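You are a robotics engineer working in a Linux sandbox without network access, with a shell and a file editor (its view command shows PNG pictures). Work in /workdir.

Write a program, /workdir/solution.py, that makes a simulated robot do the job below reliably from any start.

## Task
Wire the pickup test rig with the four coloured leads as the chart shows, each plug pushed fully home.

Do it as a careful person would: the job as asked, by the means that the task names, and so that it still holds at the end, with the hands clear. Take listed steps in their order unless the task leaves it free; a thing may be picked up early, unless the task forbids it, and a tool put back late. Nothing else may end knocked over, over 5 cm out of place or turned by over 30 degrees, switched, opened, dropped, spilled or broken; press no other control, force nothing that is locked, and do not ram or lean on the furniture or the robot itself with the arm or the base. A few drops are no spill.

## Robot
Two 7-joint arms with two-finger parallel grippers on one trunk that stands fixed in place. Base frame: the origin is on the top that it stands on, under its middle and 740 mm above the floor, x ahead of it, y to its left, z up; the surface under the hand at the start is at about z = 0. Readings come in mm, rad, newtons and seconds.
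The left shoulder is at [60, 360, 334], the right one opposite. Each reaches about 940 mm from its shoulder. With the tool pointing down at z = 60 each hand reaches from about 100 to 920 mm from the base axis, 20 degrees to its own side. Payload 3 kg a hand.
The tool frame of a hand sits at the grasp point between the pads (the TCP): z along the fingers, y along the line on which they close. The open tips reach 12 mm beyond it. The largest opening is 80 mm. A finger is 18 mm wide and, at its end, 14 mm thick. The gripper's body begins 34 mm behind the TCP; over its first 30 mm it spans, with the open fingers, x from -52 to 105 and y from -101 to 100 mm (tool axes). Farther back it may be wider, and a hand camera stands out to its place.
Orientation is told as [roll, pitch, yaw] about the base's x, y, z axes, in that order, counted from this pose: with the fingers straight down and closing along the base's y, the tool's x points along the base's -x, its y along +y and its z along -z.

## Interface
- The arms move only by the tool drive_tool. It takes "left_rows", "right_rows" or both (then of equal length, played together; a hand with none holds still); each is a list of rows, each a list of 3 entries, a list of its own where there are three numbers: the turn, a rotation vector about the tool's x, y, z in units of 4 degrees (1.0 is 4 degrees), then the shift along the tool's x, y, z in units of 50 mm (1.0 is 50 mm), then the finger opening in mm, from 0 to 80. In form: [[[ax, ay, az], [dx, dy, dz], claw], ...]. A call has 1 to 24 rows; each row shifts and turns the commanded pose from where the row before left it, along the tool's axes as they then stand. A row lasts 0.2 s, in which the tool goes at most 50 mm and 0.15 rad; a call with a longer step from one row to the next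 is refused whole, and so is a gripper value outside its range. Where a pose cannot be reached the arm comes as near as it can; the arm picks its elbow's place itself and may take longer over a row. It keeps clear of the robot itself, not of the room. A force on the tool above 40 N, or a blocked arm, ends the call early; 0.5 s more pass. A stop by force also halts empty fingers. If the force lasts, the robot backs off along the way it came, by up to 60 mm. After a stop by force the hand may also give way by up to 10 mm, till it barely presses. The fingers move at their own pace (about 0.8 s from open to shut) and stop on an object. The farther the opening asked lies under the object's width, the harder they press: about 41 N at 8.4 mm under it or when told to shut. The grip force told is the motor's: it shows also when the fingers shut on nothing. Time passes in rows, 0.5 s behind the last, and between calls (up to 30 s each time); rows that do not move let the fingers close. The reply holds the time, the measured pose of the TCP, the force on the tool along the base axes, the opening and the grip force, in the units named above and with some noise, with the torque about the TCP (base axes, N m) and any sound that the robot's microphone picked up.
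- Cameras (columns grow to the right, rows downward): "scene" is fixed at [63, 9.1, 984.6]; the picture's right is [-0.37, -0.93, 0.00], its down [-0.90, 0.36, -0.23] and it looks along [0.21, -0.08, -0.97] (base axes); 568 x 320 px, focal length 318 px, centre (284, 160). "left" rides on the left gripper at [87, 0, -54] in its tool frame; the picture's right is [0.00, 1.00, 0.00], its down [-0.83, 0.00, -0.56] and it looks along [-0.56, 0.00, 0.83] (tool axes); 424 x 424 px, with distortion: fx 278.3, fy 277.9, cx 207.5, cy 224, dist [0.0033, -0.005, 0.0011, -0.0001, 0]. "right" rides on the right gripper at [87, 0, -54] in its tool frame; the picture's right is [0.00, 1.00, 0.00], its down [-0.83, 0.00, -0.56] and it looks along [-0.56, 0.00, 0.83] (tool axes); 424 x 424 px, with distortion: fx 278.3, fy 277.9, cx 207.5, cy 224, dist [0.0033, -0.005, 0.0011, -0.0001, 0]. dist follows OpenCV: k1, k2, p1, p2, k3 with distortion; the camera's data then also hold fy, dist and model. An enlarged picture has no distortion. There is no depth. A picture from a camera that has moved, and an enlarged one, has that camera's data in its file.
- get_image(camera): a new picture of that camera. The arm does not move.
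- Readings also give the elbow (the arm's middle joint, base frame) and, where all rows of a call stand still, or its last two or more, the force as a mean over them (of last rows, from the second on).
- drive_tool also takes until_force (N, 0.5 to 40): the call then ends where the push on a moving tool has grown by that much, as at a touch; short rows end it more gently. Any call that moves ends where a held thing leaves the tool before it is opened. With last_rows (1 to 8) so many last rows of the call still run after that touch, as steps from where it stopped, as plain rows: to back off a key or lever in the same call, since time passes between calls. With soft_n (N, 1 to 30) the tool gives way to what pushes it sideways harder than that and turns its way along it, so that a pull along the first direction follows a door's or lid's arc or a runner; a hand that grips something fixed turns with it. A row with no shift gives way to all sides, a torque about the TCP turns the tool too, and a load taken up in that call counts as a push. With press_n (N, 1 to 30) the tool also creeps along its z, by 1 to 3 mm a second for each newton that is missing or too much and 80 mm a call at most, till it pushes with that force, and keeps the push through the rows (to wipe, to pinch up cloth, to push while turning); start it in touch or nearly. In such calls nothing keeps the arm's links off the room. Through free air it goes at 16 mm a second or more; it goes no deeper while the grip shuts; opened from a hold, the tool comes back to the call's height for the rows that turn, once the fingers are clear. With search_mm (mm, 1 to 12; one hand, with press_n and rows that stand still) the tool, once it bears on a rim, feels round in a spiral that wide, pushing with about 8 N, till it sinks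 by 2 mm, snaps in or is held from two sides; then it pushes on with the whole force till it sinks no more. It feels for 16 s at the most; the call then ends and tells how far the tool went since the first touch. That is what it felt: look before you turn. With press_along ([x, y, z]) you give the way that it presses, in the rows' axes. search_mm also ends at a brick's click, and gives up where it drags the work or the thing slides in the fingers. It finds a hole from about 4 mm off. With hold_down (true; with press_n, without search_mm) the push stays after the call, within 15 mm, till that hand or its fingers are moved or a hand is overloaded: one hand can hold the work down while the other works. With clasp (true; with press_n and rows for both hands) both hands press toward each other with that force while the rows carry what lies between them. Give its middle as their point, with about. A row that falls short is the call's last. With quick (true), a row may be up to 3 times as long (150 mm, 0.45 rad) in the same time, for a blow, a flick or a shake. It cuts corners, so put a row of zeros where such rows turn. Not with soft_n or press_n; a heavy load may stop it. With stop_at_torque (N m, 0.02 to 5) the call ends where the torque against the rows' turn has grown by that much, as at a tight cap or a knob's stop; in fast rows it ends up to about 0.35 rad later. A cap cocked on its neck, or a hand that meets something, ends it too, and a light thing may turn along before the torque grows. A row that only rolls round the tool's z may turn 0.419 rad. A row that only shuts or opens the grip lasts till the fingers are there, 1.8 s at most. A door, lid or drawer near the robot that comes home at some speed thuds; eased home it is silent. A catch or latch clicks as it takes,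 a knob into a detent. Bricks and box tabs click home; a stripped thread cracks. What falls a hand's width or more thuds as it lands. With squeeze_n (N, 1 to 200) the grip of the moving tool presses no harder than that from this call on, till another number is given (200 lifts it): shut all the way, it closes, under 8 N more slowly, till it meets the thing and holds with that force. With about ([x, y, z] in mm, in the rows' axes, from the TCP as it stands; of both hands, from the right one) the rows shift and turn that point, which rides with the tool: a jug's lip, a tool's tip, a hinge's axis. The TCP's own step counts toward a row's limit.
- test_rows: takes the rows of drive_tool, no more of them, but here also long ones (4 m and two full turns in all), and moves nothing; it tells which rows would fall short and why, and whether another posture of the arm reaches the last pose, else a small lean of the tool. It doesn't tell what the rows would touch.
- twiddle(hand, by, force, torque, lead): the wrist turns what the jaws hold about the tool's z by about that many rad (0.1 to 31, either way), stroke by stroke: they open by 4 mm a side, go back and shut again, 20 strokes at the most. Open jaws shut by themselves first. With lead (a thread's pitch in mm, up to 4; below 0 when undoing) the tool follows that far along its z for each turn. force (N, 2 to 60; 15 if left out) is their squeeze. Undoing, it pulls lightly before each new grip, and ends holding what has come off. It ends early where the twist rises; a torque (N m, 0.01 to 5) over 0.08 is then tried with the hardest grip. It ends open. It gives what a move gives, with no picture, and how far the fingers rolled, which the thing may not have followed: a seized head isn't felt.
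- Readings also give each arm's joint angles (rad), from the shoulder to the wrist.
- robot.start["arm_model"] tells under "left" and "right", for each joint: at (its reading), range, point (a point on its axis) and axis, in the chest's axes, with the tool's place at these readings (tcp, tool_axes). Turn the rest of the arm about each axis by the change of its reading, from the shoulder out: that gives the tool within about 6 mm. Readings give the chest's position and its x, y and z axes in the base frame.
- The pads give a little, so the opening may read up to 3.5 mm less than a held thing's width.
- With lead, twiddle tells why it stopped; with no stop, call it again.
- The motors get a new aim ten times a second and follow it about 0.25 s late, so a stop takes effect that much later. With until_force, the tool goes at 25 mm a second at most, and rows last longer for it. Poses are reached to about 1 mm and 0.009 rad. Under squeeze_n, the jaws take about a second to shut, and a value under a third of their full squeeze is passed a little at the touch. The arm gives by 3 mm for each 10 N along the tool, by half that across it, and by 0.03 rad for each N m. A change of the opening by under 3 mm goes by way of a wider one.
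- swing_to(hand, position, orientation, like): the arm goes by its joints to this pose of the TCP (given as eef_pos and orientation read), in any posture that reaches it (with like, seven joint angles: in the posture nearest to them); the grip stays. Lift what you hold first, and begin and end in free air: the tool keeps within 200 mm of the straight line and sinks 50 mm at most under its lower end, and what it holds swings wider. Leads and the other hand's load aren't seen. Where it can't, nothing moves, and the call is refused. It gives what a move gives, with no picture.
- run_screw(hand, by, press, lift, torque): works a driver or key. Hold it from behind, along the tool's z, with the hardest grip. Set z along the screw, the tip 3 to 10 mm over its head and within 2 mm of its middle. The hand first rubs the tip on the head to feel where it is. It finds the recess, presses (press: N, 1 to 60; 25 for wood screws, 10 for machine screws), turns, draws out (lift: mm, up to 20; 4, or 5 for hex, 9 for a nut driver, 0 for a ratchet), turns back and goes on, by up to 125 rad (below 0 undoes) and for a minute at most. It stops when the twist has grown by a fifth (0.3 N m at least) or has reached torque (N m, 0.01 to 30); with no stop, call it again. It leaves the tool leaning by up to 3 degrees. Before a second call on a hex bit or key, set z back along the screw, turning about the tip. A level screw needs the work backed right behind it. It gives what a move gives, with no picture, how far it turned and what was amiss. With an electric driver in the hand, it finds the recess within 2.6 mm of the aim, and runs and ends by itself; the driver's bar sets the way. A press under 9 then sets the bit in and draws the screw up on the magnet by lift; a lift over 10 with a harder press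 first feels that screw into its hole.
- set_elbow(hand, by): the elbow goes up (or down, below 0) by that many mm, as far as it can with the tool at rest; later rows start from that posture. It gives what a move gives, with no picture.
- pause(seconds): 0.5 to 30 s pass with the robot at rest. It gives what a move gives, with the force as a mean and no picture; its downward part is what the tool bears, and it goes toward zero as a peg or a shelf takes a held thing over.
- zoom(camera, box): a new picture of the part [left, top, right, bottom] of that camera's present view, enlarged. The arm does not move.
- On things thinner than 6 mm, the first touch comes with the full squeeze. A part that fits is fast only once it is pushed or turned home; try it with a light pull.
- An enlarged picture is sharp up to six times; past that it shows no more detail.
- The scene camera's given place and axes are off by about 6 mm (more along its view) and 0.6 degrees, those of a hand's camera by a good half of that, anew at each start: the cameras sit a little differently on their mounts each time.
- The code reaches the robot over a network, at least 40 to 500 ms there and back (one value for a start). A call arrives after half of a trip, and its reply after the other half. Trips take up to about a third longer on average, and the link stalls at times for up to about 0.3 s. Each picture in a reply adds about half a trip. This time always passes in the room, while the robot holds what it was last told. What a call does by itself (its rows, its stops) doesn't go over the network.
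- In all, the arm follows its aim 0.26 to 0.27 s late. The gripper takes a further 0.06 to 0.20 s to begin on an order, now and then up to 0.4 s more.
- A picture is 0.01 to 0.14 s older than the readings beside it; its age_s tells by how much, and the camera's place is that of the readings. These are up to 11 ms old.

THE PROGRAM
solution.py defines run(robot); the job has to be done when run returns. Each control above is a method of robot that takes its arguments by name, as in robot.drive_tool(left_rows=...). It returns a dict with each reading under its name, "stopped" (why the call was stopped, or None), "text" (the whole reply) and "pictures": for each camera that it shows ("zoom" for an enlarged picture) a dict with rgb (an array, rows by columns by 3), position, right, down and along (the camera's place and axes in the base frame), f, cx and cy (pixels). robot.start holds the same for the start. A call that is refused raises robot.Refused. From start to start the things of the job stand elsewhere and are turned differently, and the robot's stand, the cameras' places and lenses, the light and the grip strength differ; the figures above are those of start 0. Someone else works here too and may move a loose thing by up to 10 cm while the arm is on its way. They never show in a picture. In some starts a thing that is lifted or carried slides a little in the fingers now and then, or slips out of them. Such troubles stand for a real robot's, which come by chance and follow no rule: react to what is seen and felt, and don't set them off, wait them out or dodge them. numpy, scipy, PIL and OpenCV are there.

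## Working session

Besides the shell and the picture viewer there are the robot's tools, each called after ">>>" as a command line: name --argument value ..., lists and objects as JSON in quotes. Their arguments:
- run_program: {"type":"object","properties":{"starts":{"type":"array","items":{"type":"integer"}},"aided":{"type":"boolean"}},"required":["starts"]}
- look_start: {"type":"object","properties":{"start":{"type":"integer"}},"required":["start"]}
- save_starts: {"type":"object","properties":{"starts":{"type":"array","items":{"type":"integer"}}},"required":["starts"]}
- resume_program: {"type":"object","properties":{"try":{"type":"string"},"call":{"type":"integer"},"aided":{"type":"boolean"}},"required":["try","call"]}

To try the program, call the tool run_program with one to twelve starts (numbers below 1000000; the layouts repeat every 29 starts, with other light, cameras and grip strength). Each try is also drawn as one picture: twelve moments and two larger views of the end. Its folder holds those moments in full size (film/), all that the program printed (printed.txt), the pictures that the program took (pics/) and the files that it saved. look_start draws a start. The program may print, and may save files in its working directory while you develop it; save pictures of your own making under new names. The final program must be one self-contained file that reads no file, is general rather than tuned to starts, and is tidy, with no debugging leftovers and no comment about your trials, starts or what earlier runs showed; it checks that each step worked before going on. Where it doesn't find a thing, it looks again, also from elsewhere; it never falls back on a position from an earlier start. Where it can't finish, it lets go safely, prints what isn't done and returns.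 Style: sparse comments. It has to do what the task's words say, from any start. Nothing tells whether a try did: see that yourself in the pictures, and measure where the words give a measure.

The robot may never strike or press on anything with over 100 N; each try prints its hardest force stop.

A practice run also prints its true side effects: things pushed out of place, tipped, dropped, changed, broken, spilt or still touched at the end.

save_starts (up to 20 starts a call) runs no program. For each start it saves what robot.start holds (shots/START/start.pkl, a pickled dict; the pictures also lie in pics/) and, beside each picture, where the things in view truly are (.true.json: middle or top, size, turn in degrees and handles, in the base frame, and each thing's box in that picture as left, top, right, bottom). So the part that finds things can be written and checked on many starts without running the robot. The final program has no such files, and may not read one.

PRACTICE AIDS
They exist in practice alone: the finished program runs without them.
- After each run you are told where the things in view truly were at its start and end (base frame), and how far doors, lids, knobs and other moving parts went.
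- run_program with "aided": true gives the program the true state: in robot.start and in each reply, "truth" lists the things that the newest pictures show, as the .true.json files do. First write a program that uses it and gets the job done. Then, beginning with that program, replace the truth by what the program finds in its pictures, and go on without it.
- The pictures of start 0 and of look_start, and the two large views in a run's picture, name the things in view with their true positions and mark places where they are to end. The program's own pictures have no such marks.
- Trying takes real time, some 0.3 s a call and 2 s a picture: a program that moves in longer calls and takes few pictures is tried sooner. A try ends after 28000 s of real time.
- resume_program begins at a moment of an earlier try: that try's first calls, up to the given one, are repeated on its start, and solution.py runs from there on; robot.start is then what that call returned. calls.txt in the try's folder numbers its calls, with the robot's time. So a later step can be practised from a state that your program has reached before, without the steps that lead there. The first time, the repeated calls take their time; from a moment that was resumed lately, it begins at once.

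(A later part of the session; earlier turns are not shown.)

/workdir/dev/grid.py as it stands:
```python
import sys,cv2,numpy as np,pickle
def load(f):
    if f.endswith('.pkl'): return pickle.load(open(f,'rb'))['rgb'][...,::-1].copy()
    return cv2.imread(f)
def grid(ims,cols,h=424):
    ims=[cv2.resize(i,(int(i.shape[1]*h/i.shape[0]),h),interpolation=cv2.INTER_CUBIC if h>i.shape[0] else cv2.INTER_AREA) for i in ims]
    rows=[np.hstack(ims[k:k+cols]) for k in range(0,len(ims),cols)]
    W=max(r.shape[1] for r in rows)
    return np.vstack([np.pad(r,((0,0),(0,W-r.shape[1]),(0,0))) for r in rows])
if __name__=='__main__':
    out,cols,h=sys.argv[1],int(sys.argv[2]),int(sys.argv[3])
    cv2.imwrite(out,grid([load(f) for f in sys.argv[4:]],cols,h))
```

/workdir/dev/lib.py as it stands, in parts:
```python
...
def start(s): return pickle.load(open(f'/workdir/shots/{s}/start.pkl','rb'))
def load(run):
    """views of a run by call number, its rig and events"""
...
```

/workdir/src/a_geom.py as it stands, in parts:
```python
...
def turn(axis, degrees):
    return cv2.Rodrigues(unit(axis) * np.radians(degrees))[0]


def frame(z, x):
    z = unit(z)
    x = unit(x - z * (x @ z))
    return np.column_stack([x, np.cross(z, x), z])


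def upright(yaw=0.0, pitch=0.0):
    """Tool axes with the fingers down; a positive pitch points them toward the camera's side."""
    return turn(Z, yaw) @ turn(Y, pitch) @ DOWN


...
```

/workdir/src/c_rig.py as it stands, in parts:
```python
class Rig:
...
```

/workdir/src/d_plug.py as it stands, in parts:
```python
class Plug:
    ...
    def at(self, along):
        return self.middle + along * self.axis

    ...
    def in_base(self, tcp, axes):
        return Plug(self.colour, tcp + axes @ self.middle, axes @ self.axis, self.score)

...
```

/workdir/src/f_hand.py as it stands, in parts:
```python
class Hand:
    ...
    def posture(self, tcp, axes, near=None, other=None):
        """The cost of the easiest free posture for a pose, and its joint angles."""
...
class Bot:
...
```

View /workdir/v/t14.png

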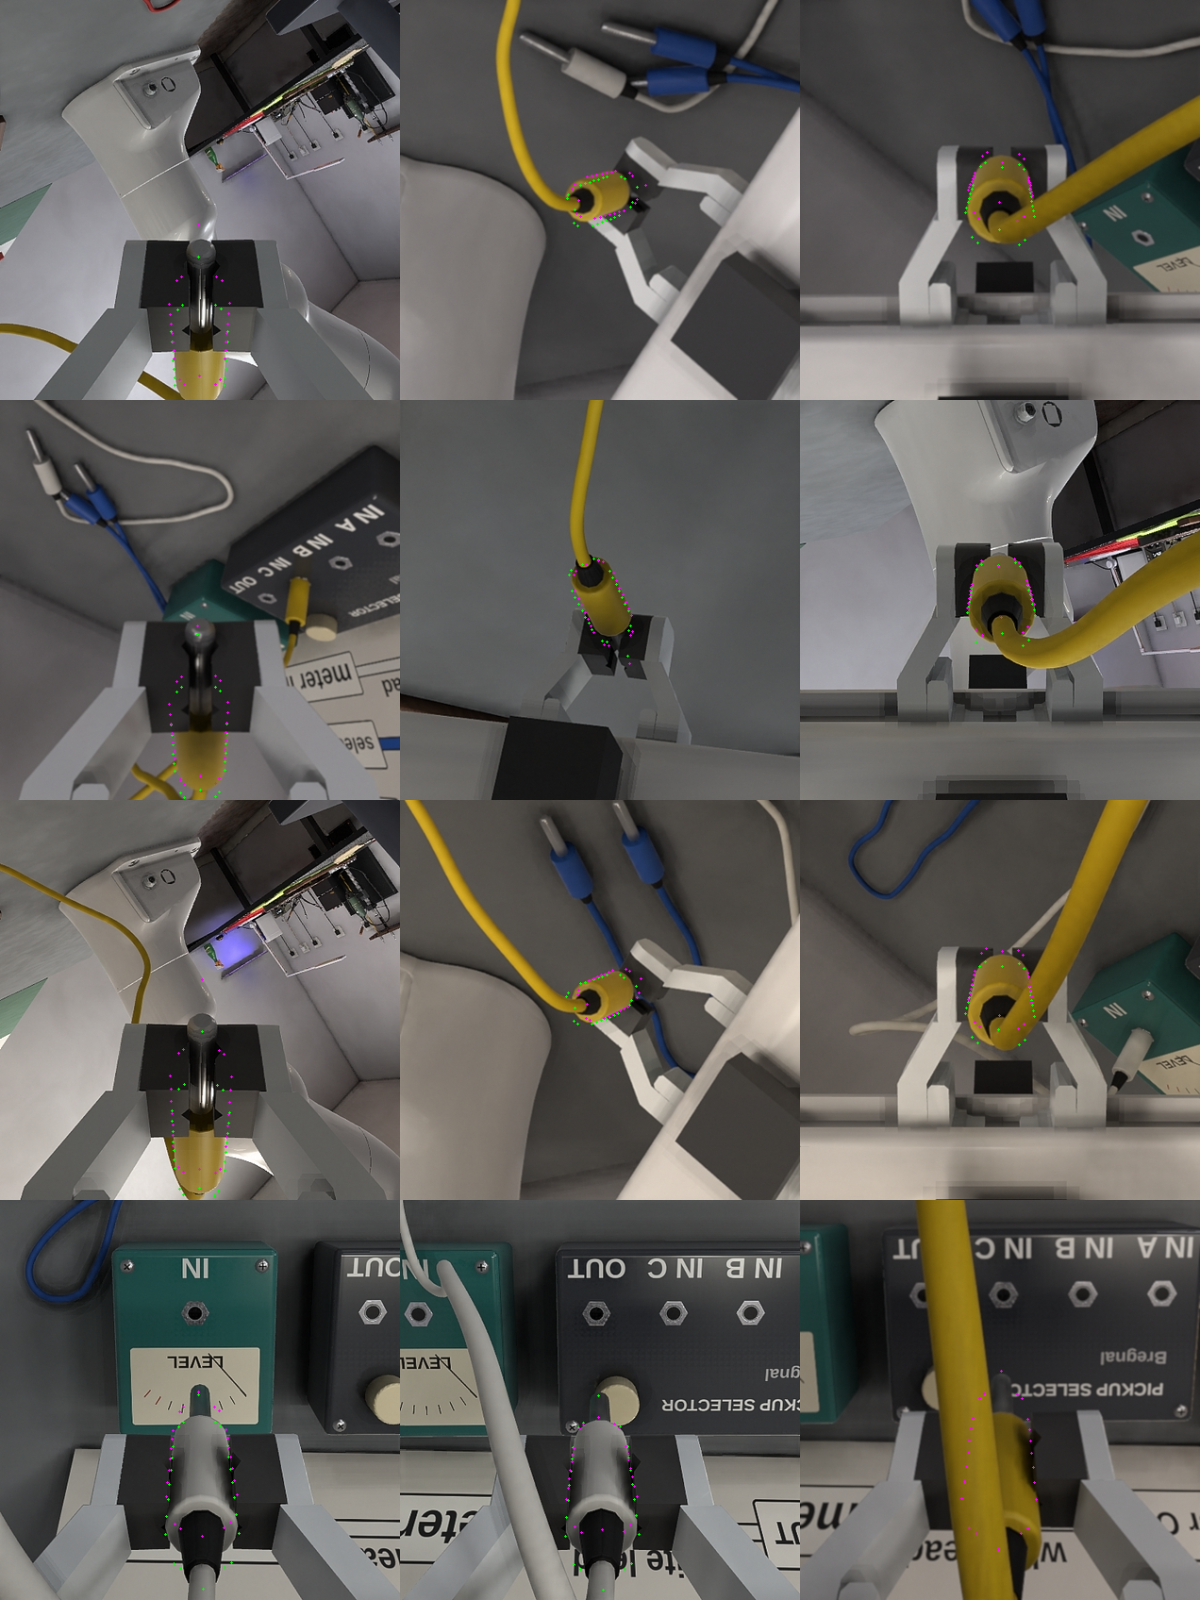

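```bash
cd /workdir && grep -h -A14 "< see_held" runs/015_start{1,3,16}/log.txt | grep -E "press_n|until_force': 5|!! insert|heard" | sed -E 's/q \[[^]]*\]//' | cut -c1-230 | head -70
```

```text
 64  80.2      . r 5 {'until_force': 5} [ 411.  -290.2   83.8] F [ 0.  -0.5  3.6] g 13.4 
 65  82.8      . r 10 {'press_n': 22} [ 410.5 -289.8   65.9] F [-4.3 -0.2 12.8] g 13.4  heard: snap
 66  85.4      . r 10 {'press_n': 26} [ 410.6 -289.8   64.9] F [-9.4 -0.9 28.3] g 13.4 
101 131.0      . r 5 {'until_force': 5} [ 408.4 -193.    92.2] F [1.3 0.2 0.5] g 13.0  stopped in row 3 (right hand): the force on the tool changed by as much as was asked
102 148.2      . r 10 {'press_n': 18, 'search_mm': 7} [ 412.2 -193.4   89.3] F [-1.7  5.1  8.6] g 13.0  the right tool went since the first touch: [3.6, -0.5, -2.6]
102 148.2 !! insert the plug did not go in
168 236.3      . l 5 {'until_force': 5} [419.3  89.4 100.3] F [ 0.  -0.2  0.7] g 12.8  stopped in row 2 (left hand): the force on the tool changed by as much as was asked
169 254.8      . l 10 {'press_n': 18, 'search_mm': 7} [414.2  90.6  60. ] F [ 0.5  0.6 15.7] g 12.9  the left tool went since the first touch: [-4.3, 1.0, -39.9]
170 257.4      . l 10 {'press_n': 22} [414.2  90.6  60. ] F [ 1.1 -0.6 21.4] g 12.9 
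261 381.0      . r 5 {'until_force': 5} [408.9  30.   96.1] F [0.4 0.  1.2] g 13.0  stopped in row 4 (right hand): the force on the tool changed by as much as was asked
262 387.0      . r 10 {'press_n': 18, 'search_mm': 7} [410.1  30.1  78.3] F [-0.7  0.3 -0.8] g 13.0  the right tool went since the first touch: [1.5, 0.0, -17.7] stopped in row 10 (right hand): it sank and bears again, or is held 
263 389.5      . r 10 {'press_n': 22} [410.1  30.5  69.5] F [-9.1 -5.1 17.3] g 13.1 
264 392.1      . r 10 {'press_n': 26} [410.1  30.5  66.4] F [-11.6  -6.1  25.6] g 13.1  heard: snap
265 394.7      . r 10 {'press_n': 30} [410.1  30.5  66.3] F [-11.7  -8.   29.2] g 13.1 
268 398.1 !! insert the right hand fell short
346 504.0      . r 5 {'until_force': 5} [410.9 150.2  96. ] F [ 1.6 -0.5  1.4] g 13.1  stopped in row 4 (right hand): the force on the tool changed by as much as was asked
347 509.3      . r 10 {'press_n': 18, 'search_mm': 7} [411.1 150.4  80.1] F [-0.6  0.1 -0.2] g 13.1  the right tool went since the first touch: [-1.2, 0.1, -7.2] stopped in row 10 (right hand): it sank and bears again, or is held 
348 511.9      . r 10 {'press_n': 22} [410.7 150.9  78.1] F [-7.1 -5.9 21.2] g 13.1 
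349 514.5      . r 10 {'press_n': 26} [410.4 150.9  70.1] F [-10.1  -8.9  23. ] g 13.1 
350 517.1      . r 10 {'press_n': 30} [410.4 151.   67.7] F [-12.  -11.8  30.4] g 13.1  heard: snap
353 521.1 !! insert the right hand fell short
385 564.7      . l 5 {'until_force': 5} [ 411.9 -108.9   99.6] F [ 1.1 -0.8  1. ] g 13.2  stopped in row 3 (left hand): the force on the tool changed by as much as was asked
386 569.5      . l 10 {'press_n': 18, 'search_mm': 7} [ 412.8 -109.2   82.7] F [-2.   0.3  0.8] g 13.2  the left tool went since the first touch: [1.1, -0.2, -16.5] stopped in row 10 (left hand): it sank and bears again, or is hel
387 572.1      . l 10 {'press_n': 22} [ 413.1 -109.6   82.7] F [-7.8  5.8 20.7] g 13.2 
387 572.1 !! insert the plug did not go in
 62  88.0      . r 5 {'until_force': 5} [ 413.2 -289.6   99.2] F [0.2 0.2 1.5] g 13.3  stopped in row 4 (right hand): the force on the tool changed by as much as was asked
 63 100.1      . r 10 {'press_n': 18, 'search_mm': 7} [ 417.6 -290.5   87.7] F [-1.1 -0.4  1.8] g 13.3  the right tool went since the first touch: [4.2, -1.1, -11.0] stopped in row 10 (right hand): it sank and bears again, or is h
 64 102.8      . r 10 {'press_n': 22} [ 419.6 -290.5   86.7] F [-2.2 -0.7 21.1] g 13.3 
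 64 102.8 !! insert the plug did not go in
103 158.8      . r 5 {'until_force': 5} [ 415.4 -289.4   97.7] F [ 0.9 -1.   0.4] g 13.5  stopped in row 4 (right hand): the force on the tool changed by as much as was asked
104 167.7      . r 10 {'press_n': 18, 'search_mm': 7} [ 412.  -290.    80.5] F [ 0.  -0.3  1.7] g 13.5  the right tool went since the first touch: [-4.0, -0.1, -9.9] stopped in row 10 (right hand): it sank and bears again, or is h
105 170.4      . r 10 {'press_n': 22} [ 411.8 -290.    71.4] F [-7.1 -0.6 16.3] g 13.5 
106 173.0      . r 10 {'press_n': 26} [ 413.1 -289.9   64.5] F [-6.  -0.9 22. ] g 13.6  heard: snap
107 175.7      . r 10 {'press_n': 30} [ 414.  -290.1   59.9] F [-6.1 -2.5 29.8] g 13.5 
110 179.7 !! insert the right hand fell short
221 338.6      . r 5 {'until_force': 5} [410.5  30.4  97.6] F [-0.9 -0.7  0. ] g 13.6  stopped in row 3 (right hand): the force on the tool changed by as much as was asked
222 343.7      . r 10 {'press_n': 18, 'search_mm': 7} [411.2  29.9  80.3] F [ 0.  -0.4  1.5] g 13.6  the right tool went since the first touch: [0.5, -0.5, -16.8] stopped in row 10 (right hand): it sank and bears again, or is held
223 346.3      . r 10 {'press_n': 22} [412.1  30.3  75.1] F [-4.9 -2.3 14. ] g 13.6 
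224 349.0      . r 10 {'press_n': 26} [413.   30.4  62.5] F [-6.3 -5.7 21.6] g 13.7  heard: snap
225 350.1      . r 10 {'press_n': 30} [413.5  30.2  60. ] F [-0.7  0.1  0.8] g 13.5  stopped in row 3 (right hand): the force on the tool passed its limit at 40 N (the readings are from after the stop)
287 441.0      . r 5 {'until_force': 5} [410.2 -66.4  97. ] F [1.1 1.3 0.5] g 13.5  stopped in row 4 (right hand): the force on the tool changed by as much as was asked
288 448.3      . r 10 {'press_n': 18, 'search_mm': 7} [409.7 -66.8  67.6] F [-0.2 -0.7  1.6] g 13.5  the right tool went since the first touch: [-0.9, -0.6, -29.0] heard: snap stopped in row 10 (right hand): it sank and bears agai
289 451.0      . r 10 {'press_n': 22} [410.4 -66.4  66.3] F [-6.1 -3.6 18.8] g 13.5 
357 539.6      . l 5 {'until_force': 5} [410.1 150.3  96.5] F [0.5 0.6 0.3] g 13.2  stopped in row 4 (left hand): the force on the tool changed by as much as was asked
358 543.5      . l 10 {'press_n': 18, 'search_mm': 7} [410.7 150.3  78.5] F [-0.7 -0.5  1.8] g 13.2  the left tool went since the first touch: [0.6, -0.1, -17.5] stopped in row 10 (left hand): it sank and bears again, or is held f
359 546.1      . l 10 {'press_n': 22} [410.6 149.9  71.5] F [-6.5  2.2 17.1] g 13.2 
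360 548.8      . l 10 {'press_n': 26} [411.2 150.   64.2] F [-6.9  4.1 24. ] g 13.2  heard: snap
361 551.5      . l 10 {'press_n': 30} [412.2 150.1  60.1] F [-8.2  4.5 29.5] g 13.2 
365 557.0 !! insert the left hand fell short
407 606.0      . r 5 {'until_force': 5} [ 413.7 -193.2   85.4] F [2.4 0.  0.2] g 13.2 
408 608.7      . r 10 {'press_n': 22} [ 413.4 -192.8   62.6] F [-2.5 -0.4 11. ] g 13.2  heard: snap
409 611.3      . r 10 {'press_n': 26} [ 413.9 -192.9   60. ] F [-5.3 -1.  24.9] g 13.2 
410 614.0      . r 10 {'press_n': 30} [ 413.9 -192.9   60. ] F [-8.1 -3.8 31.9] g 13.2 
414 619.5 !! insert the right hand fell short
447 661.9      . l 5 {'until_force': 5} [ 409.  -151.2   92.2] F [0.3 0.2 0.8] g 13.3  stopped in row 4 (left hand): the force on the tool changed by as much as was asked
448 666.3      . l 10 {'press_n': 18, 'search_mm': 7} [ 411.  -151.3   72.4] F [-0.3 -0.4  0.2] g 13.3  the left tool went since the first touch: [1.9, 0.2, -19.2] stopped in row 10 (left hand): it sank and bears again, or is held
449 669.0      . l 10 {'press_n': 22} [ 410.9 -151.3   62.1] F [-9.4  7.8 21. ] g 13.3  heard: snap
450 671.6      . l 10 {'press_n': 26} [ 411.7 -151.5   59.9] F [-8.7 11.1 24. ] g 13.3 
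451 674.3      . l 10 {'press_n': 30} [ 411.7 -151.4   59.9] F [-10.5  13.9  29.9] g 13.3 
454 678.1 !! insert the left hand fell short
503 751.4      . l 5 {'until_force': 5} [ 409.8 -109.1   97.2] F [ 1.2 -0.2  1.7] g 13.5  stopped in row 3 (left hand): the force on the tool changed by as much as was asked
504 757.0      . l 10 {'press_n': 18, 'search_mm': 7} [ 410.3 -108.2   79.3] F [-0.5 -0.2  1. ] g 13.5  the left tool went since the first touch: [-0.1, 1.0, -17.4] stopped in row 10 (left hand): it sank and bears again, or is hel
505 759.6      . l 10 {'press_n': 22} [ 410.4 -108.7   73.9] F [-7.8  5.6 17. ] g 13.5 
506 762.3      . l 10 {'press_n': 26} [ 411.  -108.7   65.6] F [-8.8  9.1 25.6] g 13.5  heard: snap
507 765.0      . l 10 {'press_n': 30} [ 413.3 -108.8   60.2] F [-5.   9.6 28.8] g 13.5 
510 769.3 !! insert the left hand fell short
 62  85.1      . r 5 {'until_force': 5} [ 414.9 -340.    90.5] F [-1.   0.1  0.2] g 13.3  stopped in row 5 (right hand): the force on the tool changed by as much as was asked
 63  87.9      . r 10 {'press_n': 22} [ 414.8 -339.6   83.2] F [-8.1 -0.4 20.1] g 13.3 
 64  90.6      . r 10 {'press_n': 26} [ 414.9 -339.6   82.9] F [-8.8 -1.2 26.9] g 13.3 
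 64  90.6 !! insert the plug did not go in
```

```bash
cd /workdir && grep -h -B7 "!! insert the .* hand fell short" runs/015_start{1,3}/log.txt | cut -c1-330 | head -40; sed -n '/ 57 /,$p' runs/015_start7/log.txt | cut -c1-250 | head -30
```

```text
262 387.0      . r 10 {'press_n': 18, 'search_mm': 7} [410.1  30.1  78.3] F [-0.7  0.3 -0.8] g 13.0 q [ 0.8  0.5 -0.   2.1  0.4  0.9  0.5] the right tool went since the first touch: [1.5, 0.0, -17.7] stopped in row 10 (right hand): it sank and bears again, or is held from two sides
263 389.5      . r 10 {'press_n': 22} [410.1  30.5  69.5] F [-9.1 -5.1 17.3] g 13.1 q [ 0.8  0.5 -0.   2.1  0.4  0.9  0.5]
264 392.1      . r 10 {'press_n': 26} [410.1  30.5  66.4] F [-11.6  -6.1  25.6] g 13.1 q [ 0.8  0.5 -0.   2.1  0.4  0.9  0.5] heard: snap
265 394.7      . r 10 {'press_n': 30} [410.1  30.5  66.3] F [-11.7  -8.   29.2] g 13.1 q [ 0.8  0.5 -0.   2.   0.4  0.9  0.5]
266 395.5      . r 1  [410.   30.5  66.3] F [-12.5  -7.1  28.1] g 13.1 q [ 0.8  0.5 -0.   2.1  0.4  0.9  0.5]
267 397.1      . r 1  [409.9  30.4  66.3] F [ 0.4  0.3 -0.4] g 22.3 q [ 0.8  0.5 -0.   2.   0.4  0.9  0.5]
268 398.1      . r 2  [425.4  30.2  88.7] F [ 0.8 -0.5  0.3] g 22.3 q [ 0.8  0.5 -0.   2.   0.4  1.   0.5]
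268 398.1 !! insert the right hand fell short
--
347 509.3      . r 10 {'press_n': 18, 'search_mm': 7} [411.1 150.4  80.1] F [-0.6  0.1 -0.2] g 13.1 q [0.9 0.7 0.  1.7 0.4 1.1 0.7] the right tool went since the first touch: [-1.2, 0.1, -7.2] stopped in row 10 (right hand): it sank and bears again, or is held from two sides
348 511.9      . r 10 {'press_n': 22} [410.7 150.9  78.1] F [-7.1 -5.9 21.2] g 13.1 q [0.9 0.7 0.  1.7 0.4 1.1 0.7]
349 514.5      . r 10 {'press_n': 26} [410.4 150.9  70.1] F [-10.1  -8.9  23. ] g 13.1 q [0.9 0.7 0.  1.7 0.4 1.1 0.7]
350 517.1      . r 10 {'press_n': 30} [410.4 151.   67.7] F [-12.  -11.8  30.4] g 13.1 q [0.9 0.7 0.  1.7 0.4 1.1 0.6] heard: snap
351 517.8      . r 1  [410.3 150.9  67.6] F [-11.8 -10.7  29.8] g 13.1 q [0.9 0.7 0.  1.7 0.4 1.1 0.6]
352 520.2      . r 1  [409.9 150.3  67.6] F [-0.1 -0.5  0.1] g 22.2 q [0.9 0.7 0.  1.7 0.4 1.1 0.7]
353 521.1      . r 2  [427.8 150.4  87.1] F [-0.5 -0.1 -0.8] g 22.2 q [0.8 0.7 0.  1.6 0.4 1.1 0.7]
353 521.1 !! insert the right hand fell short
--
104 167.7      . r 10 {'press_n': 18, 'search_mm': 7} [ 412.  -290.    80.5] F [ 0.  -0.3  1.7] g 13.5 q [ 0.2  0.2 -0.1  2.5  0.1  0.9  0.1] the right tool went since the first touch: [-4.0, -0.1, -9.9] stopped in row 10 (right hand): it sank and bears again, or is held from two sides
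105 170.4      . r 10 {'press_n': 22} [ 411.8 -290.    71.4] F [-7.1 -0.6 16.3] g 13.5 q [ 0.2  0.3 -0.1  2.5  0.1  0.9  0.1]
106 173.0      . r 10 {'press_n': 26} [ 413.1 -289.9   64.5] F [-6.  -0.9 22. ] g 13.6 q [ 0.2  0.3 -0.1  2.5  0.1  0.9  0.1] heard: snap
107 175.7      . r 10 {'press_n': 30} [ 414.  -290.1   59.9] F [-6.1 -2.5 29.8] g 13.5 q [ 0.2  0.3 -0.   2.5  0.1  0.9  0.1]
108 176.6      . r 1  [ 414.  -290.    59.9] F [-6.1 -2.6 30.2] g 13.5 q [ 0.2  0.3 -0.   2.5  0.1  0.9  0.1]
109 178.7      . r 1  [ 414.  -290.1   60. ] F [-0.1  0.1  0.7] g 22.4 q [ 0.2  0.3 -0.   2.5  0.1  0.9  0.1]
110 179.7      . r 2  [ 430.1 -290.4   81. ] F [ 0.2 -0.3 -0.3] g 22.3 q [ 0.2  0.3 -0.1  2.4  0.1  1.   0.1]
110 179.7 !! insert the right hand fell short
--
359 546.1      . l 10 {'press_n': 22} [410.6 149.9  71.5] F [-6.5  2.2 17.1] g 13.2 q [ 1.   0.4 -0.5  2.4  0.5  0.9  0.1]
360 548.8      . l 10 {'press_n': 26} [411.2 150.   64.2] F [-6.9  4.1 24. ] g 13.2 q [ 1.   0.4 -0.5  2.4  0.5  0.9  0.1] heard: snap
361 551.5      . l 10 {'press_n': 30} [412.2 150.1  60.1] F [-8.2  4.5 29.5] g 13.2 q [ 1.   0.4 -0.5  2.4  0.5  0.9  0.1]
362 552.3      . l 1  [412.2 150.1  60.1] F [-9.9  5.  30.8] g 13.2 q [ 1.   0.4 -0.5  2.4  0.5  0.9  0.1]
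363 554.2      . l 1  [412.2 150.1  60.1] F [ 2.6 -1.1 -0.8] g 22.3 q [ 1.   0.4 -0.5  2.4  0.5  0.9  0.1]
364 555.3      . l 2  [427.8 150.   83.2] F [ 0.2 -0.4 -0.8] g 22.3 q [ 1.   0.4 -0.5  2.3  0.5  1.   0.1]
365 557.0      . l 5  [398.1 149.3 211.4] F [-0.9  0.  -0.3] g 22.3 q [ 1.1 -0.  -0.6  2.4  0.2  1.2  0.4]
365 557.0 !! insert the left hand fell short
--
408 608.7      . r 10 {'press_n': 22} [ 413.4 -192.8   62.6] F [-2.5 -0.4 11. ] g 13.2 q [0.4 0.3 0.  2.5 0.2 0.8 0.2] heard: snap
409 611.3      . r 10 {'press_n': 26} [ 413.9 -192.9   60. ] F [-5.3 -1.  24.9] g 13.2 q [0.4 0.3 0.  2.5 0.2 0.8 0.2]
410 614.0      . r 10 {'press_n': 30} [ 413.9 -192.9   60. ] F [-8.1 -3.8 31.9] g 13.2 q [0.4 0.3 0.  2.5 0.2 0.8 0.2]
411 614.9      . r 1  [ 413.9 -192.9   60. ] F [-7.7 -2.6 28.6] g 13.2 q [0.4 0.3 0.  2.5 0.2 0.8 0.2]
 57  80.3      . r 1  [ 289.2 -277.7  236.3] F [0.  0.4 0.6] g 31.8 q [-0.1 -0.4 -0.1  2.8  0.6  1.5 -2.3]
 58  80.3    look right hand_over x2.8
 58  80.3 > see_held [left <white [-24.   -0.    6.2] [1.    0.    0.002] 0.91>]
 58  80.3 < see_held <white [-24.   -0.    6.2] [1.    0.    0.002] 0.91>
 58  80.3       vs truth [-1.5 -0.2  0.5] tilt 75.4 true 76
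 58  80.3       vs truth [-1.5 -0.2  0.5] tilt 75.4 true 76
 59  82.3      . r 0 swing err [ 0.1 -0.6 -0. ] [ 268.2 -254.6  212.4] F [0.5 0.3 0.5] g 31.8 q [-0.  -0.4 -0.   2.9  0.6  1.4 -2.4]
 60  83.3      . r 0 swing err [0.2 0.3 0.2] [ 252.5 -235.6  194.7] F [0.4 0.1 0.2] g 31.8 q [ 0.  -0.4  0.   2.9  0.7  1.3 -2.4]
 61  84.6      . r 1  [ 252.4 -235.7  194.7] F [-0.8  0.2  0.7] g 13.4 q [ 0.  -0.4  0.   2.9  0.7  1.3 -2.4]
 62  85.8      . l 1  [ 230.4 -199.9  189.6] F [ 0.1 -0.3 -1.1] g 30.2 q [ 1.2  0.2  0.1  2.3  0.5  0.4 -0.2]
 63  86.9      . l 2  [ 235.  -182.2  237.2] F [ 0.5 -0.1  0.3] g 30.2 q [ 1.2  0.1  0.   2.3  0.5  0.5 -0.1]
 64  90.1      . l 0 swing err [-0.1  0.7  0.3] [419.9 330.7 500.3] F [ 0.  -0.8  0. ] g 30.2 q [ 0.  -0.6  0.   2.2  0.   1.5 -1.9]
 64  90.1 < hand_over <white [-6.8 -0.  16.6] [-0.392 -0.     0.92 ] 0.91>
 64  90.1 > insert [right <white [-6.8 -0.  16.6] [-0.392 -0.     0.92 ] 0.91> 7 None]
 64  90.1 !! insert swing_to was refused: it found no way there; nothing moved
 64  90.1 !! wire swing_to was refused: it found no way there; nothing moved
 64  90.1 > recover []
 65  91.1      . r 1  [ 252.7 -236.2  204.6] F [-0.8  0.6  0.1] g 13.4 q [ 0.  -0.4 -0.   2.9  0.7  1.4 -2.3]
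 66  93.6      . r 0 swing err [-0.   0.5 -0.2] [ 458.7 -216.3  185.1] F [0.2 1.  0. ] g 13.4 q [-0.  -0.1  0.5  2.7  1.7  0.2 -2.1]
 66  93.6 !! recover swing_to was refused: it found no way there; nothing moved
Traceback (most recent call last):
  File "solution.py", line 1148, in run
    globals().get('main', Job.run)(job)
    ~~~~~~~~~~~~~~~~~~~~~~~~~~~~~~^^^^^
  File "solution.py", line 1067, in run
    self.recover()
    ~~~~~~~~~~~~^^
  File "solution.py", line 1117, in f
    try: r = inner(self, *a, **k)
             ~~~~~^^^^^^^^^^^^^^^
```

```bash
cd /workdir
cat > dev/t15.py <<'E'
exec(open('/workdir/dev/lib.py').read())
class R: pass
r=R(); r.start=start(0); bot=Bot(r); bot.rig=Rig(360,-70,0)
def taker_pose(plug,ga,sign,tilt=23):
    z=turn(ga[:,2],sign*tilt)@plug.axis
    return plug.at(-18),frame(z,-plug.axis)
held=Plug('red',np.array([-24,0,5.5]),X)
far={h.name:h.posture(*h.parking)[1] for h in bot.hands}
for giver in bot.hands:
  side=giver.side; taker=giver.other
  for y in (-220,-120,-20,80):
    res=[]
    for lean,yaw,roll in itertools.product((15,30,45,60),(-60,-30,0,30,60),(-30,-15,0,15,30)):
        pose=(np.array([235,y,190.]),turn(Z,yaw*side)@turn(Y,roll)@upright(-90*side,-lean))
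        c,q=giver.posture(*pose,other=far[taker.name])
        if q is None or c>6: continue
        for sign in (1,-1):
            g,a=taker_pose(held.in_base(*pose),pose[1],sign*side)
            c2,q2=taker.posture(g-60*a[:,2],a,other=q)
            if q2 is not None: res.append((c+c2,lean,yaw,roll,sign,c,q,q2,a[:,0]))
    res.sort(key=lambda t:t[0])
    print(giver.name,y,len(res))
    for t in res[:4]: print('   %.2f'%t[0],t[1:5],'%.2f'%t[5],t[6].round(1),t[7].round(1),t[8].round(1))
E
time python3 dev/t15.py
```

```text
left -220 46
   0.46 (15, 30, 15, -1) 0.20 [ 1.2  0.3  0.1  2.2  0.5  0.4 -0.2] [-0.1  0.2 -0.   2.4  0.5  1.9 -1. ] [-0.6 -0.8  0.3]
   0.49 (30, 60, 0, -1) 0.44 [ 1.4  0.3 -0.1  2.2 -0.9  0.4  1.5] [ 0.3  0.1 -0.1  2.4  0.3  1.8 -1.2] [-0.2 -1.   0.2]
   0.51 (15, 60, -15, -1) 0.46 [ 1.4  0.4 -0.1  2.  -0.5  0.9  1.1] [ 0.1  0.2  0.   2.3  0.3  1.8 -1.5] [-0.1 -1.  -0.1]
   0.51 (15, 30, 0, -1) 0.04 [ 1.3  0.3 -0.   2.2 -0.1  0.4  0.3] [-0.1  0.1 -0.1  2.5  0.5  1.8 -1.2] [-0.6 -0.8  0.1]
left -120 57
   0.33 (15, 60, -15, -1) 0.20 [ 1.5  0.1 -0.2  2.3 -0.5  0.8  1.1] [ 0.4  0.2 -0.   2.3  0.5  1.8 -1.4] [-0.1 -1.  -0.1]
   0.38 (15, 60, -30, -1) 0.20 [ 1.5  0.2 -0.1  2.2 -0.6  1.1  1.2] [ 0.2  0.1  0.1  2.4  0.5  1.7 -1.6] [-0.1 -0.9 -0.4]
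   0.58 (15, 30, 0, -1) 0.28 [ 1.   0.   0.2  2.5 -0.2  0.3  0.3] [-0.   0.1  0.1  2.5  0.7  1.7 -1.1] [-0.6 -0.8  0.1]
   0.66 (30, 60, -30, -1) 0.51 [ 1.3  0.2  0.1  2.3 -1.   1.   1.4] [ 0.4 -0.1 -0.1  2.5  0.5  1.5 -1.5] [-0.2 -0.9 -0.3]
left -20 75
   0.43 (15, 60, -15, -1) 0.19 [ 1.1 -0.1  0.1  2.7 -0.6  0.7  1.1] [ 0.4  0.3  0.1  2.1  0.6  1.8 -1.3] [-0.1 -1.  -0.1]
   0.60 (15, 60, -30, -1) 0.35 [ 1.2 -0.   0.1  2.5 -0.7  1.   1.2] [ 0.4  0.2  0.1  2.2  0.7  1.7 -1.5] [-0.1 -0.9 -0.4]
   0.80 (30, 60, -15, -1) 0.60 [ 1.1 -0.2  0.2  2.7 -1.   0.6  1.5] [ 0.6  0.1  0.   2.3  0.6  1.6 -1.1] [-0.2 -1.  -0. ]
   1.01 (15, 30, 15, -1) 0.58 [ 1.2 -0.2 -0.   2.8  0.7  0.3 -0.5] [ 0.3  0.3  0.1  2.4  0.9  1.7 -0.8] [-0.6 -0.8  0.3]
left 80 59
   0.82 (60, -60, 30, 1) 0.31 [ 0.7  0.1 -0.1  2.5  0.7  1.5 -2.2] [ 1.3 -0.4 -0.   2.8 -0.7  0.5 -0. ] [ 0.3 -0.9 -0.2]
   1.10 (15, 60, -30, -1) 0.75 [ 1.3 -0.3 -0.1  2.8 -0.8  0.9  1.2] [ 0.6  0.4  0.   2.   0.8  1.6 -1.4] [-0.1 -0.9 -0.4]
   1.69 (60, -60, -15, -1) 0.58 [ 0.4 -0.1  0.1  2.7  1.   1.3 -3. ] [ 1.7 -0.4 -0.4  2.8 -0.9  0.4 -3.4] [-0.7  0.7  0.1]
   1.96 (60, -30, 30, -1) 0.87 [ 0.3 -0.1  0.3  2.8  1.1  1.3 -2.1] [ 0.6 -0.3  0.1  2.7  1.4  1.   0.2] [-0.6  0.1  0.8]
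right -220 22
   0.34 (60, -60, 30, 1) 0.12 [ 0.4 -0.  -0.1  2.7  0.4  1.6 -2.3] [ 1.4 -0.  -0.1  2.4 -0.7  0.5  0. ] [ 0.3  0.9 -0.2]
   1.19 (60, -60, 15, 1) 0.15 [ 0.2 -0.1  0.1  2.8  0.5  1.5 -2.6] [ 1.3  0.1  0.1  2.2 -0.7  0.9 -0. ] [0.3 0.9 0.1]
   1.94 (60, -30, 30, 1) 1.49 [ 0.1 -0.2 -0.1  2.9  0.7  1.5 -2.2] [ 1.3 -0.1 -0.   2.5 -0.2  0.2 -1. ] [ 0.7  0.7 -0.2]
   3.07 (60, -60, 0, -1) 0.51 [ 0.2 -0.2 -0.   2.8  0.6  1.5 -2.8] [ 1.6 -0.  -0.4  2.5 -0.7 -0.  -3.4] [-0.6 -0.7  0.3]
right -120 38
   0.46 (60, -60, 30, 1) 0.22 [ 0.5  0.  -0.   2.6  0.7  1.5 -2.2] [ 1.2 -0.3  0.1  2.7 -0.6  0.4 -0. ] [ 0.3  0.9 -0.2]
   1.69 (60, -60, -15, -1) 0.68 [ 0.3 -0.1  0.1  2.8  0.9  1.3 -3. ] [ 1.7 -0.3 -0.5  2.7 -0.9  0.4 -3.4] [-0.7 -0.7  0.1]
   1.80 (60, -30, 30, 1) 1.10 [ 0.2 -0.2  0.2  2.8  1.   1.4 -2.1] [ 1.2 -0.3 -0.   2.8 -0.1  0.2 -1.1] [ 0.7  0.7 -0.2]
   2.70 (60, -30, 15, 1) 2.39 [ 0.4 -0.2  0.   2.9  1.1  1.2 -2.4] [ 1.2 -0.3  0.   2.7 -0.7  0.4 -0.6] [0.7 0.7 0.1]
right -20 88
   0.53 (15, 60, -15, -1) 0.27 [ 1.2 -0.2 -0.   2.8 -0.6  0.7  1.1] [ 0.5  0.4  0.1  2.   0.7  1.8 -1.2] [-0.1  1.  -0.1]
   0.54 (15, 60, -30, -1) 0.25 [ 1.3 -0.1  0.   2.6 -0.7  0.9  1.2] [ 0.6  0.3 -0.   2.2  0.8  1.7 -1.5] [-0.1  0.9 -0.4]
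   1.16 (15, 60, -15, 1) 0.27 [ 1.2 -0.2 -0.   2.8 -0.6  0.7  1.1] [0.3 0.1 0.1 2.6 1.3 1.5 1.6] [ 0.8 -0.6  0.3]
   1.43 (15, 60, -30, 1) 0.25 [ 1.3 -0.1  0.   2.6 -0.7  0.9  1.2] [ 0.7  0.3 -0.3  2.6  1.4  1.7  1.3] [ 0.7 -0.5  0.5]
right 80 59
   0.43 (15, 60, -30, -1) 0.25 [ 1.2  0.1  0.1  2.3 -0.7  1.   1.2] [ 0.4  0.2  0.   2.3  0.6  1.7 -1.6] [-0.1  0.9 -0.4]
   0.68 (15, 30, 0, -1) 0.32 [ 1.1 -0.1  0.1  2.6 -0.1  0.3  0.2] [ 0.1  0.1  0.1  2.5  0.8  1.7 -1.1] [-0.6  0.8  0.1]
   0.83 (15, 60, -30, 1) 0.25 [ 1.2  0.1  0.1  2.3 -0.7  1.   1.2] [ 0.1  0.2 -0.   2.6  1.1  1.7  1.2] [ 0.7 -0.5  0.5]
   0.88 (15, 30, 15, -1) 0.53 [ 1.  -0.   0.2  2.6  0.7  0.3 -0.4] [ 0.3  0.2 -0.1  2.4  0.8  1.8 -0.9] [-0.6  0.8  0.3]
real	0m23.087s
user	0m23.061s
sys	0m0.147s
```

```bash
cd /workdir && sed -n 58,68p runs/015_start0/calls.txt | cut -c1-200; cat > solution.py <<'E'
import numpy as np
from scipy.spatial.transform import Rotation
np.set_printoptions(precision=1,suppress=True)
def show(t,r): print(t,r['clock'],np.array(r['right_eef_pos']),np.degrees(r['right_orientation']),np.array(r['right_force']),r['right_finger_gap'],r['stopped'],'snap' in r['text'])
def run(robot):
    r=robot.start; print(list(r)[:40][-8:]); show('s',r)
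    R=Rotation.from_euler('xyz',r['right_orientation']).as_matrix()@np.diag([-1.,1,-1])
    down=(np.array([0,0,-1.])@R).tolist()
    for f in (14,18,18):
        r=robot.drive_tool(right_rows=[[[0,0,0],[0,0,0],0]]*10,press_n=f,soft_n=2,press_along=down); show(f,r)
    print(r['text'])
    r=robot.drive_tool(right_rows=[[[0,0,0],[0,0,0],22]]); show('open',r)
    r=robot.pause(seconds=1); show('p',r)
E
```

```text
58 75.5 s zoom
59 75.6 s zoom
60 77.0 s swing_to
61 78.0 s swing_to
62 79.8 s drive_tool
63 82.4 s drive_tool
64 85.0 s drive_tool
65 86.2 s drive_tool
66 89.2 s swing_to
67 90.0 s drive_tool
68 92.6 s drive_tool
```

>>> resume_program --try "runs/015_start0" --call 62

```text
start 0: the program ran to its end; ended at 91 s after 5 calls; force stops 0; side effects: none; picture: runs/016_start0/film.png
truly, at the start (base frame, mm): red patch lead middle [102.0, 62.0, 3.0]; red jack plug middle [156.0, -63.0, 7.0], turned -141.0 degrees; red jack plug middle [190.0, -42.0, 7.0], turned 9.0 degrees; yellow patch lead middle [330.0, 149.0, 3.0]; yellow jack plug middle [279.0, 22.0, 7.0], turned 173.0 degrees; yellow jack plug middle [318.0, 12.0, 7.0], turned 179.0 degrees; blue patch lead middle [281.0, -370.0, 5.0]; blue jack plug middle [206.0, -256.0, 7.0], turned 28.0 degrees; blue jack plug middle [238.0, -239.0, 7.0], turned 24.0 degrees; white patch lead middle [283.0, -360.0, 6.0]; white jack plug middle [283.0, -230.0, 8.0], turned 172.0 degrees; white jack plug middle [316.0, -227.0, 7.0], turned 161.0 degrees; wiring chart middle [612.0, -164.0, 133.0], turned -91.0 degrees
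truly, at the end (base frame, mm): red patch lead middle [102.0, 62.0, 3.0]; red jack plug middle [156.0, -63.0, 7.0], turned -141.0 degrees; red jack plug middle [190.0, -42.0, 7.0], turned 9.0 degrees; yellow patch lead middle [330.0, 149.0, 3.0]; yellow jack plug middle [279.0, 22.0, 7.0], turned 173.0 degrees; yellow jack plug middle [318.0, 12.0, 7.0], turned 179.0 degrees; blue patch lead middle [337.0, -325.0, 10.0]; blue jack plug middle [224.0, -243.0, 7.0], turned 52.0 degrees; blue jack plug middle [255.0, -225.0, 7.0], turned 19.0 degrees; white patch lead middle [352.0, -356.0, 66.0]; white jack plug middle [288.0, -229.0, 7.0], turned -163.0 degrees; white jack plug middle [410.0, -290.0, 64.0], turned -179.0 degrees; wiring chart middle [612.0, -164.0, 133.0], turned -91.0 degrees
['right_joint angles', 'right_elbow', "right joints allow a turn about the tool's z of", 'chest position', 'chest axes', 'stopped in row 5 (right hand)', 'pictures', 'arm_model']
s 79.6 [ 414.4 -289.8   89.5] [-0.1 28.2  0. ] [-0.9  0.1 -0.7] 13.2 stopped in row 5 (right hand): the force on the tool changed by as much as was asked; the commanded pose now lies on the row's line, as far along as the tool got False
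14 82.2 [ 414.3 -290.    84.4] [ 0.2 28.4  0.1] [-2.1  1.1 13.1] 13.2 None False
18 84.8 [ 413.4 -290.1   82.2] [ 0.1 27.5  0. ] [-3.8 -0.2 18.6] 13.2 None False
18 87.4 [ 412.6 -289.8   81.7] [ 0.  26.8  0. ] [-0.7 -1.5 17.5] 13.2 None False
clock: 87.4
left_eef_pos: [420.1, 329.8, 500.3]
left_orientation: [0.0, -0.004, -1.918]
left_force: [0.3, 0.1, 0.5]
left_mean force: [0.05, 0.02, 0.0]
left_ft_torque: [0.0, 0.02, 0.0]
left_finger_gap: 30.0
left_grip_force: 0.1
left_joint angles: [0.04, -0.609, 0.03, 2.22, 0.021, 1.532, -1.855]
left_elbow: [-53.1, 363.8, 642.6]
right_eef_pos: [412.6, -289.8, 81.7]
right_orientation: [0.0, 0.468, 0.0]
right_force: [-0.7, -1.5, 17.5]
right_mean force: [-1.66, -0.69, 17.57]
right_ft_torque: [-0.04, -0.15, 0.03]
right_finger_gap: 13.2
right_grip_force: 40.6
right_joint angles: [0.223, 0.208, -0.054, 2.529, 0.115, 0.871, 0.075]
right_elbow: [203.2, -333.1, 624.8]
right joints allow a turn about the tool's z of: [2.094, -3.84]
chest position: [-0.0, -0.0, 333.9]
chest axes: [[1.0, 0.0, 0.0002], [0.0, 1.0, -0.0002], [-0.0002, 0.0002, 1.0]]
open 89.3 [ 412.2 -289.8   81.7] [ 0.  26.3  0. ] [ 0.5 -0.2  0. ] 22.1 None False
p 90.8 [ 412.2 -289.8   81.7] [ 0.  26.3  0. ] [1.3 0.1 0.2] 22.1 None False
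```

```bash
cd /workdir && cat > solution.py <<'E'
import numpy as np
from scipy.spatial.transform import Rotation
np.set_printoptions(precision=1,suppress=True)
def show(t,r): print(t,r['clock'],np.array(r['right_eef_pos']),np.degrees(r['right_orientation']),np.array(r['right_force']),r['right_ft_torque'],r['right_finger_gap'],r['stopped'] and r['stopped'][:40],'snap' in r['text'])
def run(robot):
    r=robot.start; show('s',r)
    R=Rotation.from_euler('xyz',r['right_orientation']).as_matrix()@np.diag([-1.,1,-1])
    down=(np.array([0,0,-1.])@R).tolist()
    st=lambda g,n=1:[[[0,0,0],[0,0,0],g]]*n
    r=robot.drive_tool(right_rows=st(0,8),press_n=14,soft_n=1,press_along=down); show(14,r)
    r=robot.drive_tool(right_rows=st(19)); show('open',r)
    r=robot.swing_to(hand='right',position=[410,-290,r['right_eef_pos'][2]],orientation=[0,np.radians(23),0],like=r['right_joint angles']); show('swing',r)
    r=robot.drive_tool(right_rows=st(0)); show('shut',r)
    R=Rotation.from_euler('xyz',r['right_orientation']).as_matrix()@np.diag([-1.,1,-1])
    down=(np.array([0,0,-1.])@R).tolist()
    for f in (14,14,18,20):
        r=robot.drive_tool(right_rows=st(0,8),press_n=f,soft_n=1,press_along=down); show(f,r)
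    r=robot.drive_tool(right_rows=st(22)); show('open',r)
    r=robot.drive_tool(right_rows=[[[0,0,0],[0,0,-.2],22]]); show('back',r)
E
```

```text
(no output)
```

>>> resume_program --try "runs/015_start0" --call 62

```text
start 0: the program ran to its end; ended at 96 s after 10 calls; force stops 0; side effects: none; picture: runs/017_start0/film.png
truly, at the start (base frame, mm): red patch lead middle [102.0, 62.0, 3.0]; red jack plug middle [156.0, -63.0, 7.0], turned -141.0 degrees; red jack plug middle [190.0, -42.0, 7.0], turned 9.0 degrees; yellow patch lead middle [330.0, 149.0, 3.0]; yellow jack plug middle [279.0, 22.0, 7.0], turned 173.0 degrees; yellow jack plug middle [318.0, 12.0, 7.0], turned 179.0 degrees; blue patch lead middle [281.0, -370.0, 5.0]; blue jack plug middle [206.0, -256.0, 7.0], turned 28.0 degrees; blue jack plug middle [238.0, -239.0, 7.0], turned 24.0 degrees; white patch lead middle [283.0, -360.0, 6.0]; white jack plug middle [283.0, -230.0, 8.0], turned 172.0 degrees; white jack plug middle [316.0, -227.0, 7.0], turned 161.0 degrees; wiring chart middle [612.0, -164.0, 133.0], turned -91.0 degrees
truly, at the end (base frame, mm): red patch lead middle [102.0, 62.0, 3.0]; red jack plug middle [156.0, -63.0, 7.0], turned -141.0 degrees; red jack plug middle [190.0, -42.0, 7.0], turned 9.0 degrees; yellow patch lead middle [330.0, 149.0, 3.0]; yellow jack plug middle [279.0, 22.0, 7.0], turned 173.0 degrees; yellow jack plug middle [318.0, 12.0, 7.0], turned 179.0 degrees; blue patch lead middle [338.0, -325.0, 7.0]; blue jack plug middle [224.0, -242.0, 7.0], turned 53.0 degrees; blue jack plug middle [255.0, -225.0, 7.0], turned -143.0 degrees; white patch lead middle [354.0, -356.0, 57.0]; white jack plug middle [288.0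, -229.0, 7.0], turned -163.0 degrees; white jack plug middle [410.0, -290.0, 51.0], turned -178.0 degrees; wiring chart middle [612.0, -164.0, 133.0], turned -91.0 degrees
s 79.6 [ 414.4 -289.8   89.5] [-0.1 28.2  0. ] [-0.9  0.1 -0.7] [0.03, -0.07, -0.01] 13.2 stopped in row 5 (right hand): the force False
14 81.8 [ 414.4 -289.8   85.7] [-0.1 28.4  0. ] [-0.9  1.1 11.1] [0.03, -0.09, -0.01] 13.2 None False
open 83.2 [ 414.2 -289.9   85.5] [ 0.1 28.3  0. ] [ 0.1  1.1 -0.2] [-0.02, -0.01, -0.04] 19.3 None False
swing 84.2 [ 410.2 -290.4   85.7] [ 0.1 22.8  0. ] [ 0.3 -0.6 -0.5] [0.0, 0.01, -0.01] 19.3 None False
shut 85.2 [ 410.  -290.    85.9] [ 0.2 22.8  0.1] [-0.3  0.4 -0.3] [0.02, -0.01, 0.0] 13.4 None False
14 87.4 [ 410.4 -289.8   77.8] [-0.1 23.1 -0.1] [1.2 0.1 8.4] [0.02, 0.01, -0.02] 13.4 None False
14 89.6 [ 410.3 -289.7   71.5] [-0.1 23.1 -0.1] [ 1.2 -0.6  9.2] [0.0, -0.02, -0.01] 13.4 None False
18 91.8 [ 410.7 -290.1   69.5] [ 0.  23.6  0. ] [-1.  -0.2 17.6] [-0.04, 0.06, 0.0] 13.4 None True
20 94.0 [ 410.8 -290.1   69.5] [ 0.  23.7  0. ] [ 1.7  2.  19.4] [0.03, -0.05, -0.03] 13.4 None False
open 95.4 [ 410.8 -290.2   69.5] [ 0.  23.8  0. ] [0.2 0.1 0. ] [0.01, 0.01, 0.03] 21.9 None False
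back 96.2 [ 412.  -290.1   71.7] [-0.5 23.9 -0.2] [0.4 0.1 0.6] [-0.02, 0.01, 0.03] 21.9 None False
```

```bash
cd /workdir
ls runs/015_start3/film | tail -5; python3 dev/grid.py v/t.png 2 500 $(ls runs/015_start3/film/*end* runs/015_start17/film/*end* 2>/dev/null | head -4)
```

```text
07_335s.png
08_413s.png
09_512s.png
10_708s.png
11_775s.pngTraceback (most recent call last):
  File "/workdir/dev/grid.py", line 12, in <module>
    cv2.imwrite(out,grid([load(f) for f in sys.argv[4:]],cols,h))
                    ~~~~^^^^^^^^^^^^^^^^^^^^^^^^^^^^^^^^^^^^^^^^
  File "/workdir/dev/grid.py", line 8, in grid
    W=max(r.shape[1] for r in rows)
ValueError: max() iterable argument is empty
```

```bash
cd /workdir && cat > dev/t16.py <<'E'
exec(open('/workdir/dev/lib.py').read())
V,rig,E=load('015_start3')
f=[n for n,v in V.items() if v.meta['tag']=='find' and v.f/v.camera.f<3]
print(f[-6:], V[f[-1]].meta['seated'], V[f[-1]].meta['truth'])
cv2.imwrite('v/t.png',grid([V[n].rgb[...,::-1] for n in f[-2:]]+[cv2.imread('runs/015_start3/film/11_775s.png')],2,600))
E
python3 dev/t16.py
```

```text
[416, 417, 457, 458, 474, 475] {7: 'white', 2: 'blue', 3: 'blue', 0: 'red', 6: 'white', 5: 'yellow'} [('red', [192.0, 141.0, 7.0], 90), ('red', [410.0, 150.0, 51.0], 0), ('yellow', [346.0, 20.0, 7.0], 90), ('yellow', [410.0, -151.0, 51.0], 1), ('blue', [410.0, -67.0, 51.0], 0), ('blue', [410.0, 30.0, 51.0], 0), ('white', [410.0, -290.0, 53.0], 0), ('white', [341.0, -224.0, 8.0], 82)]
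```

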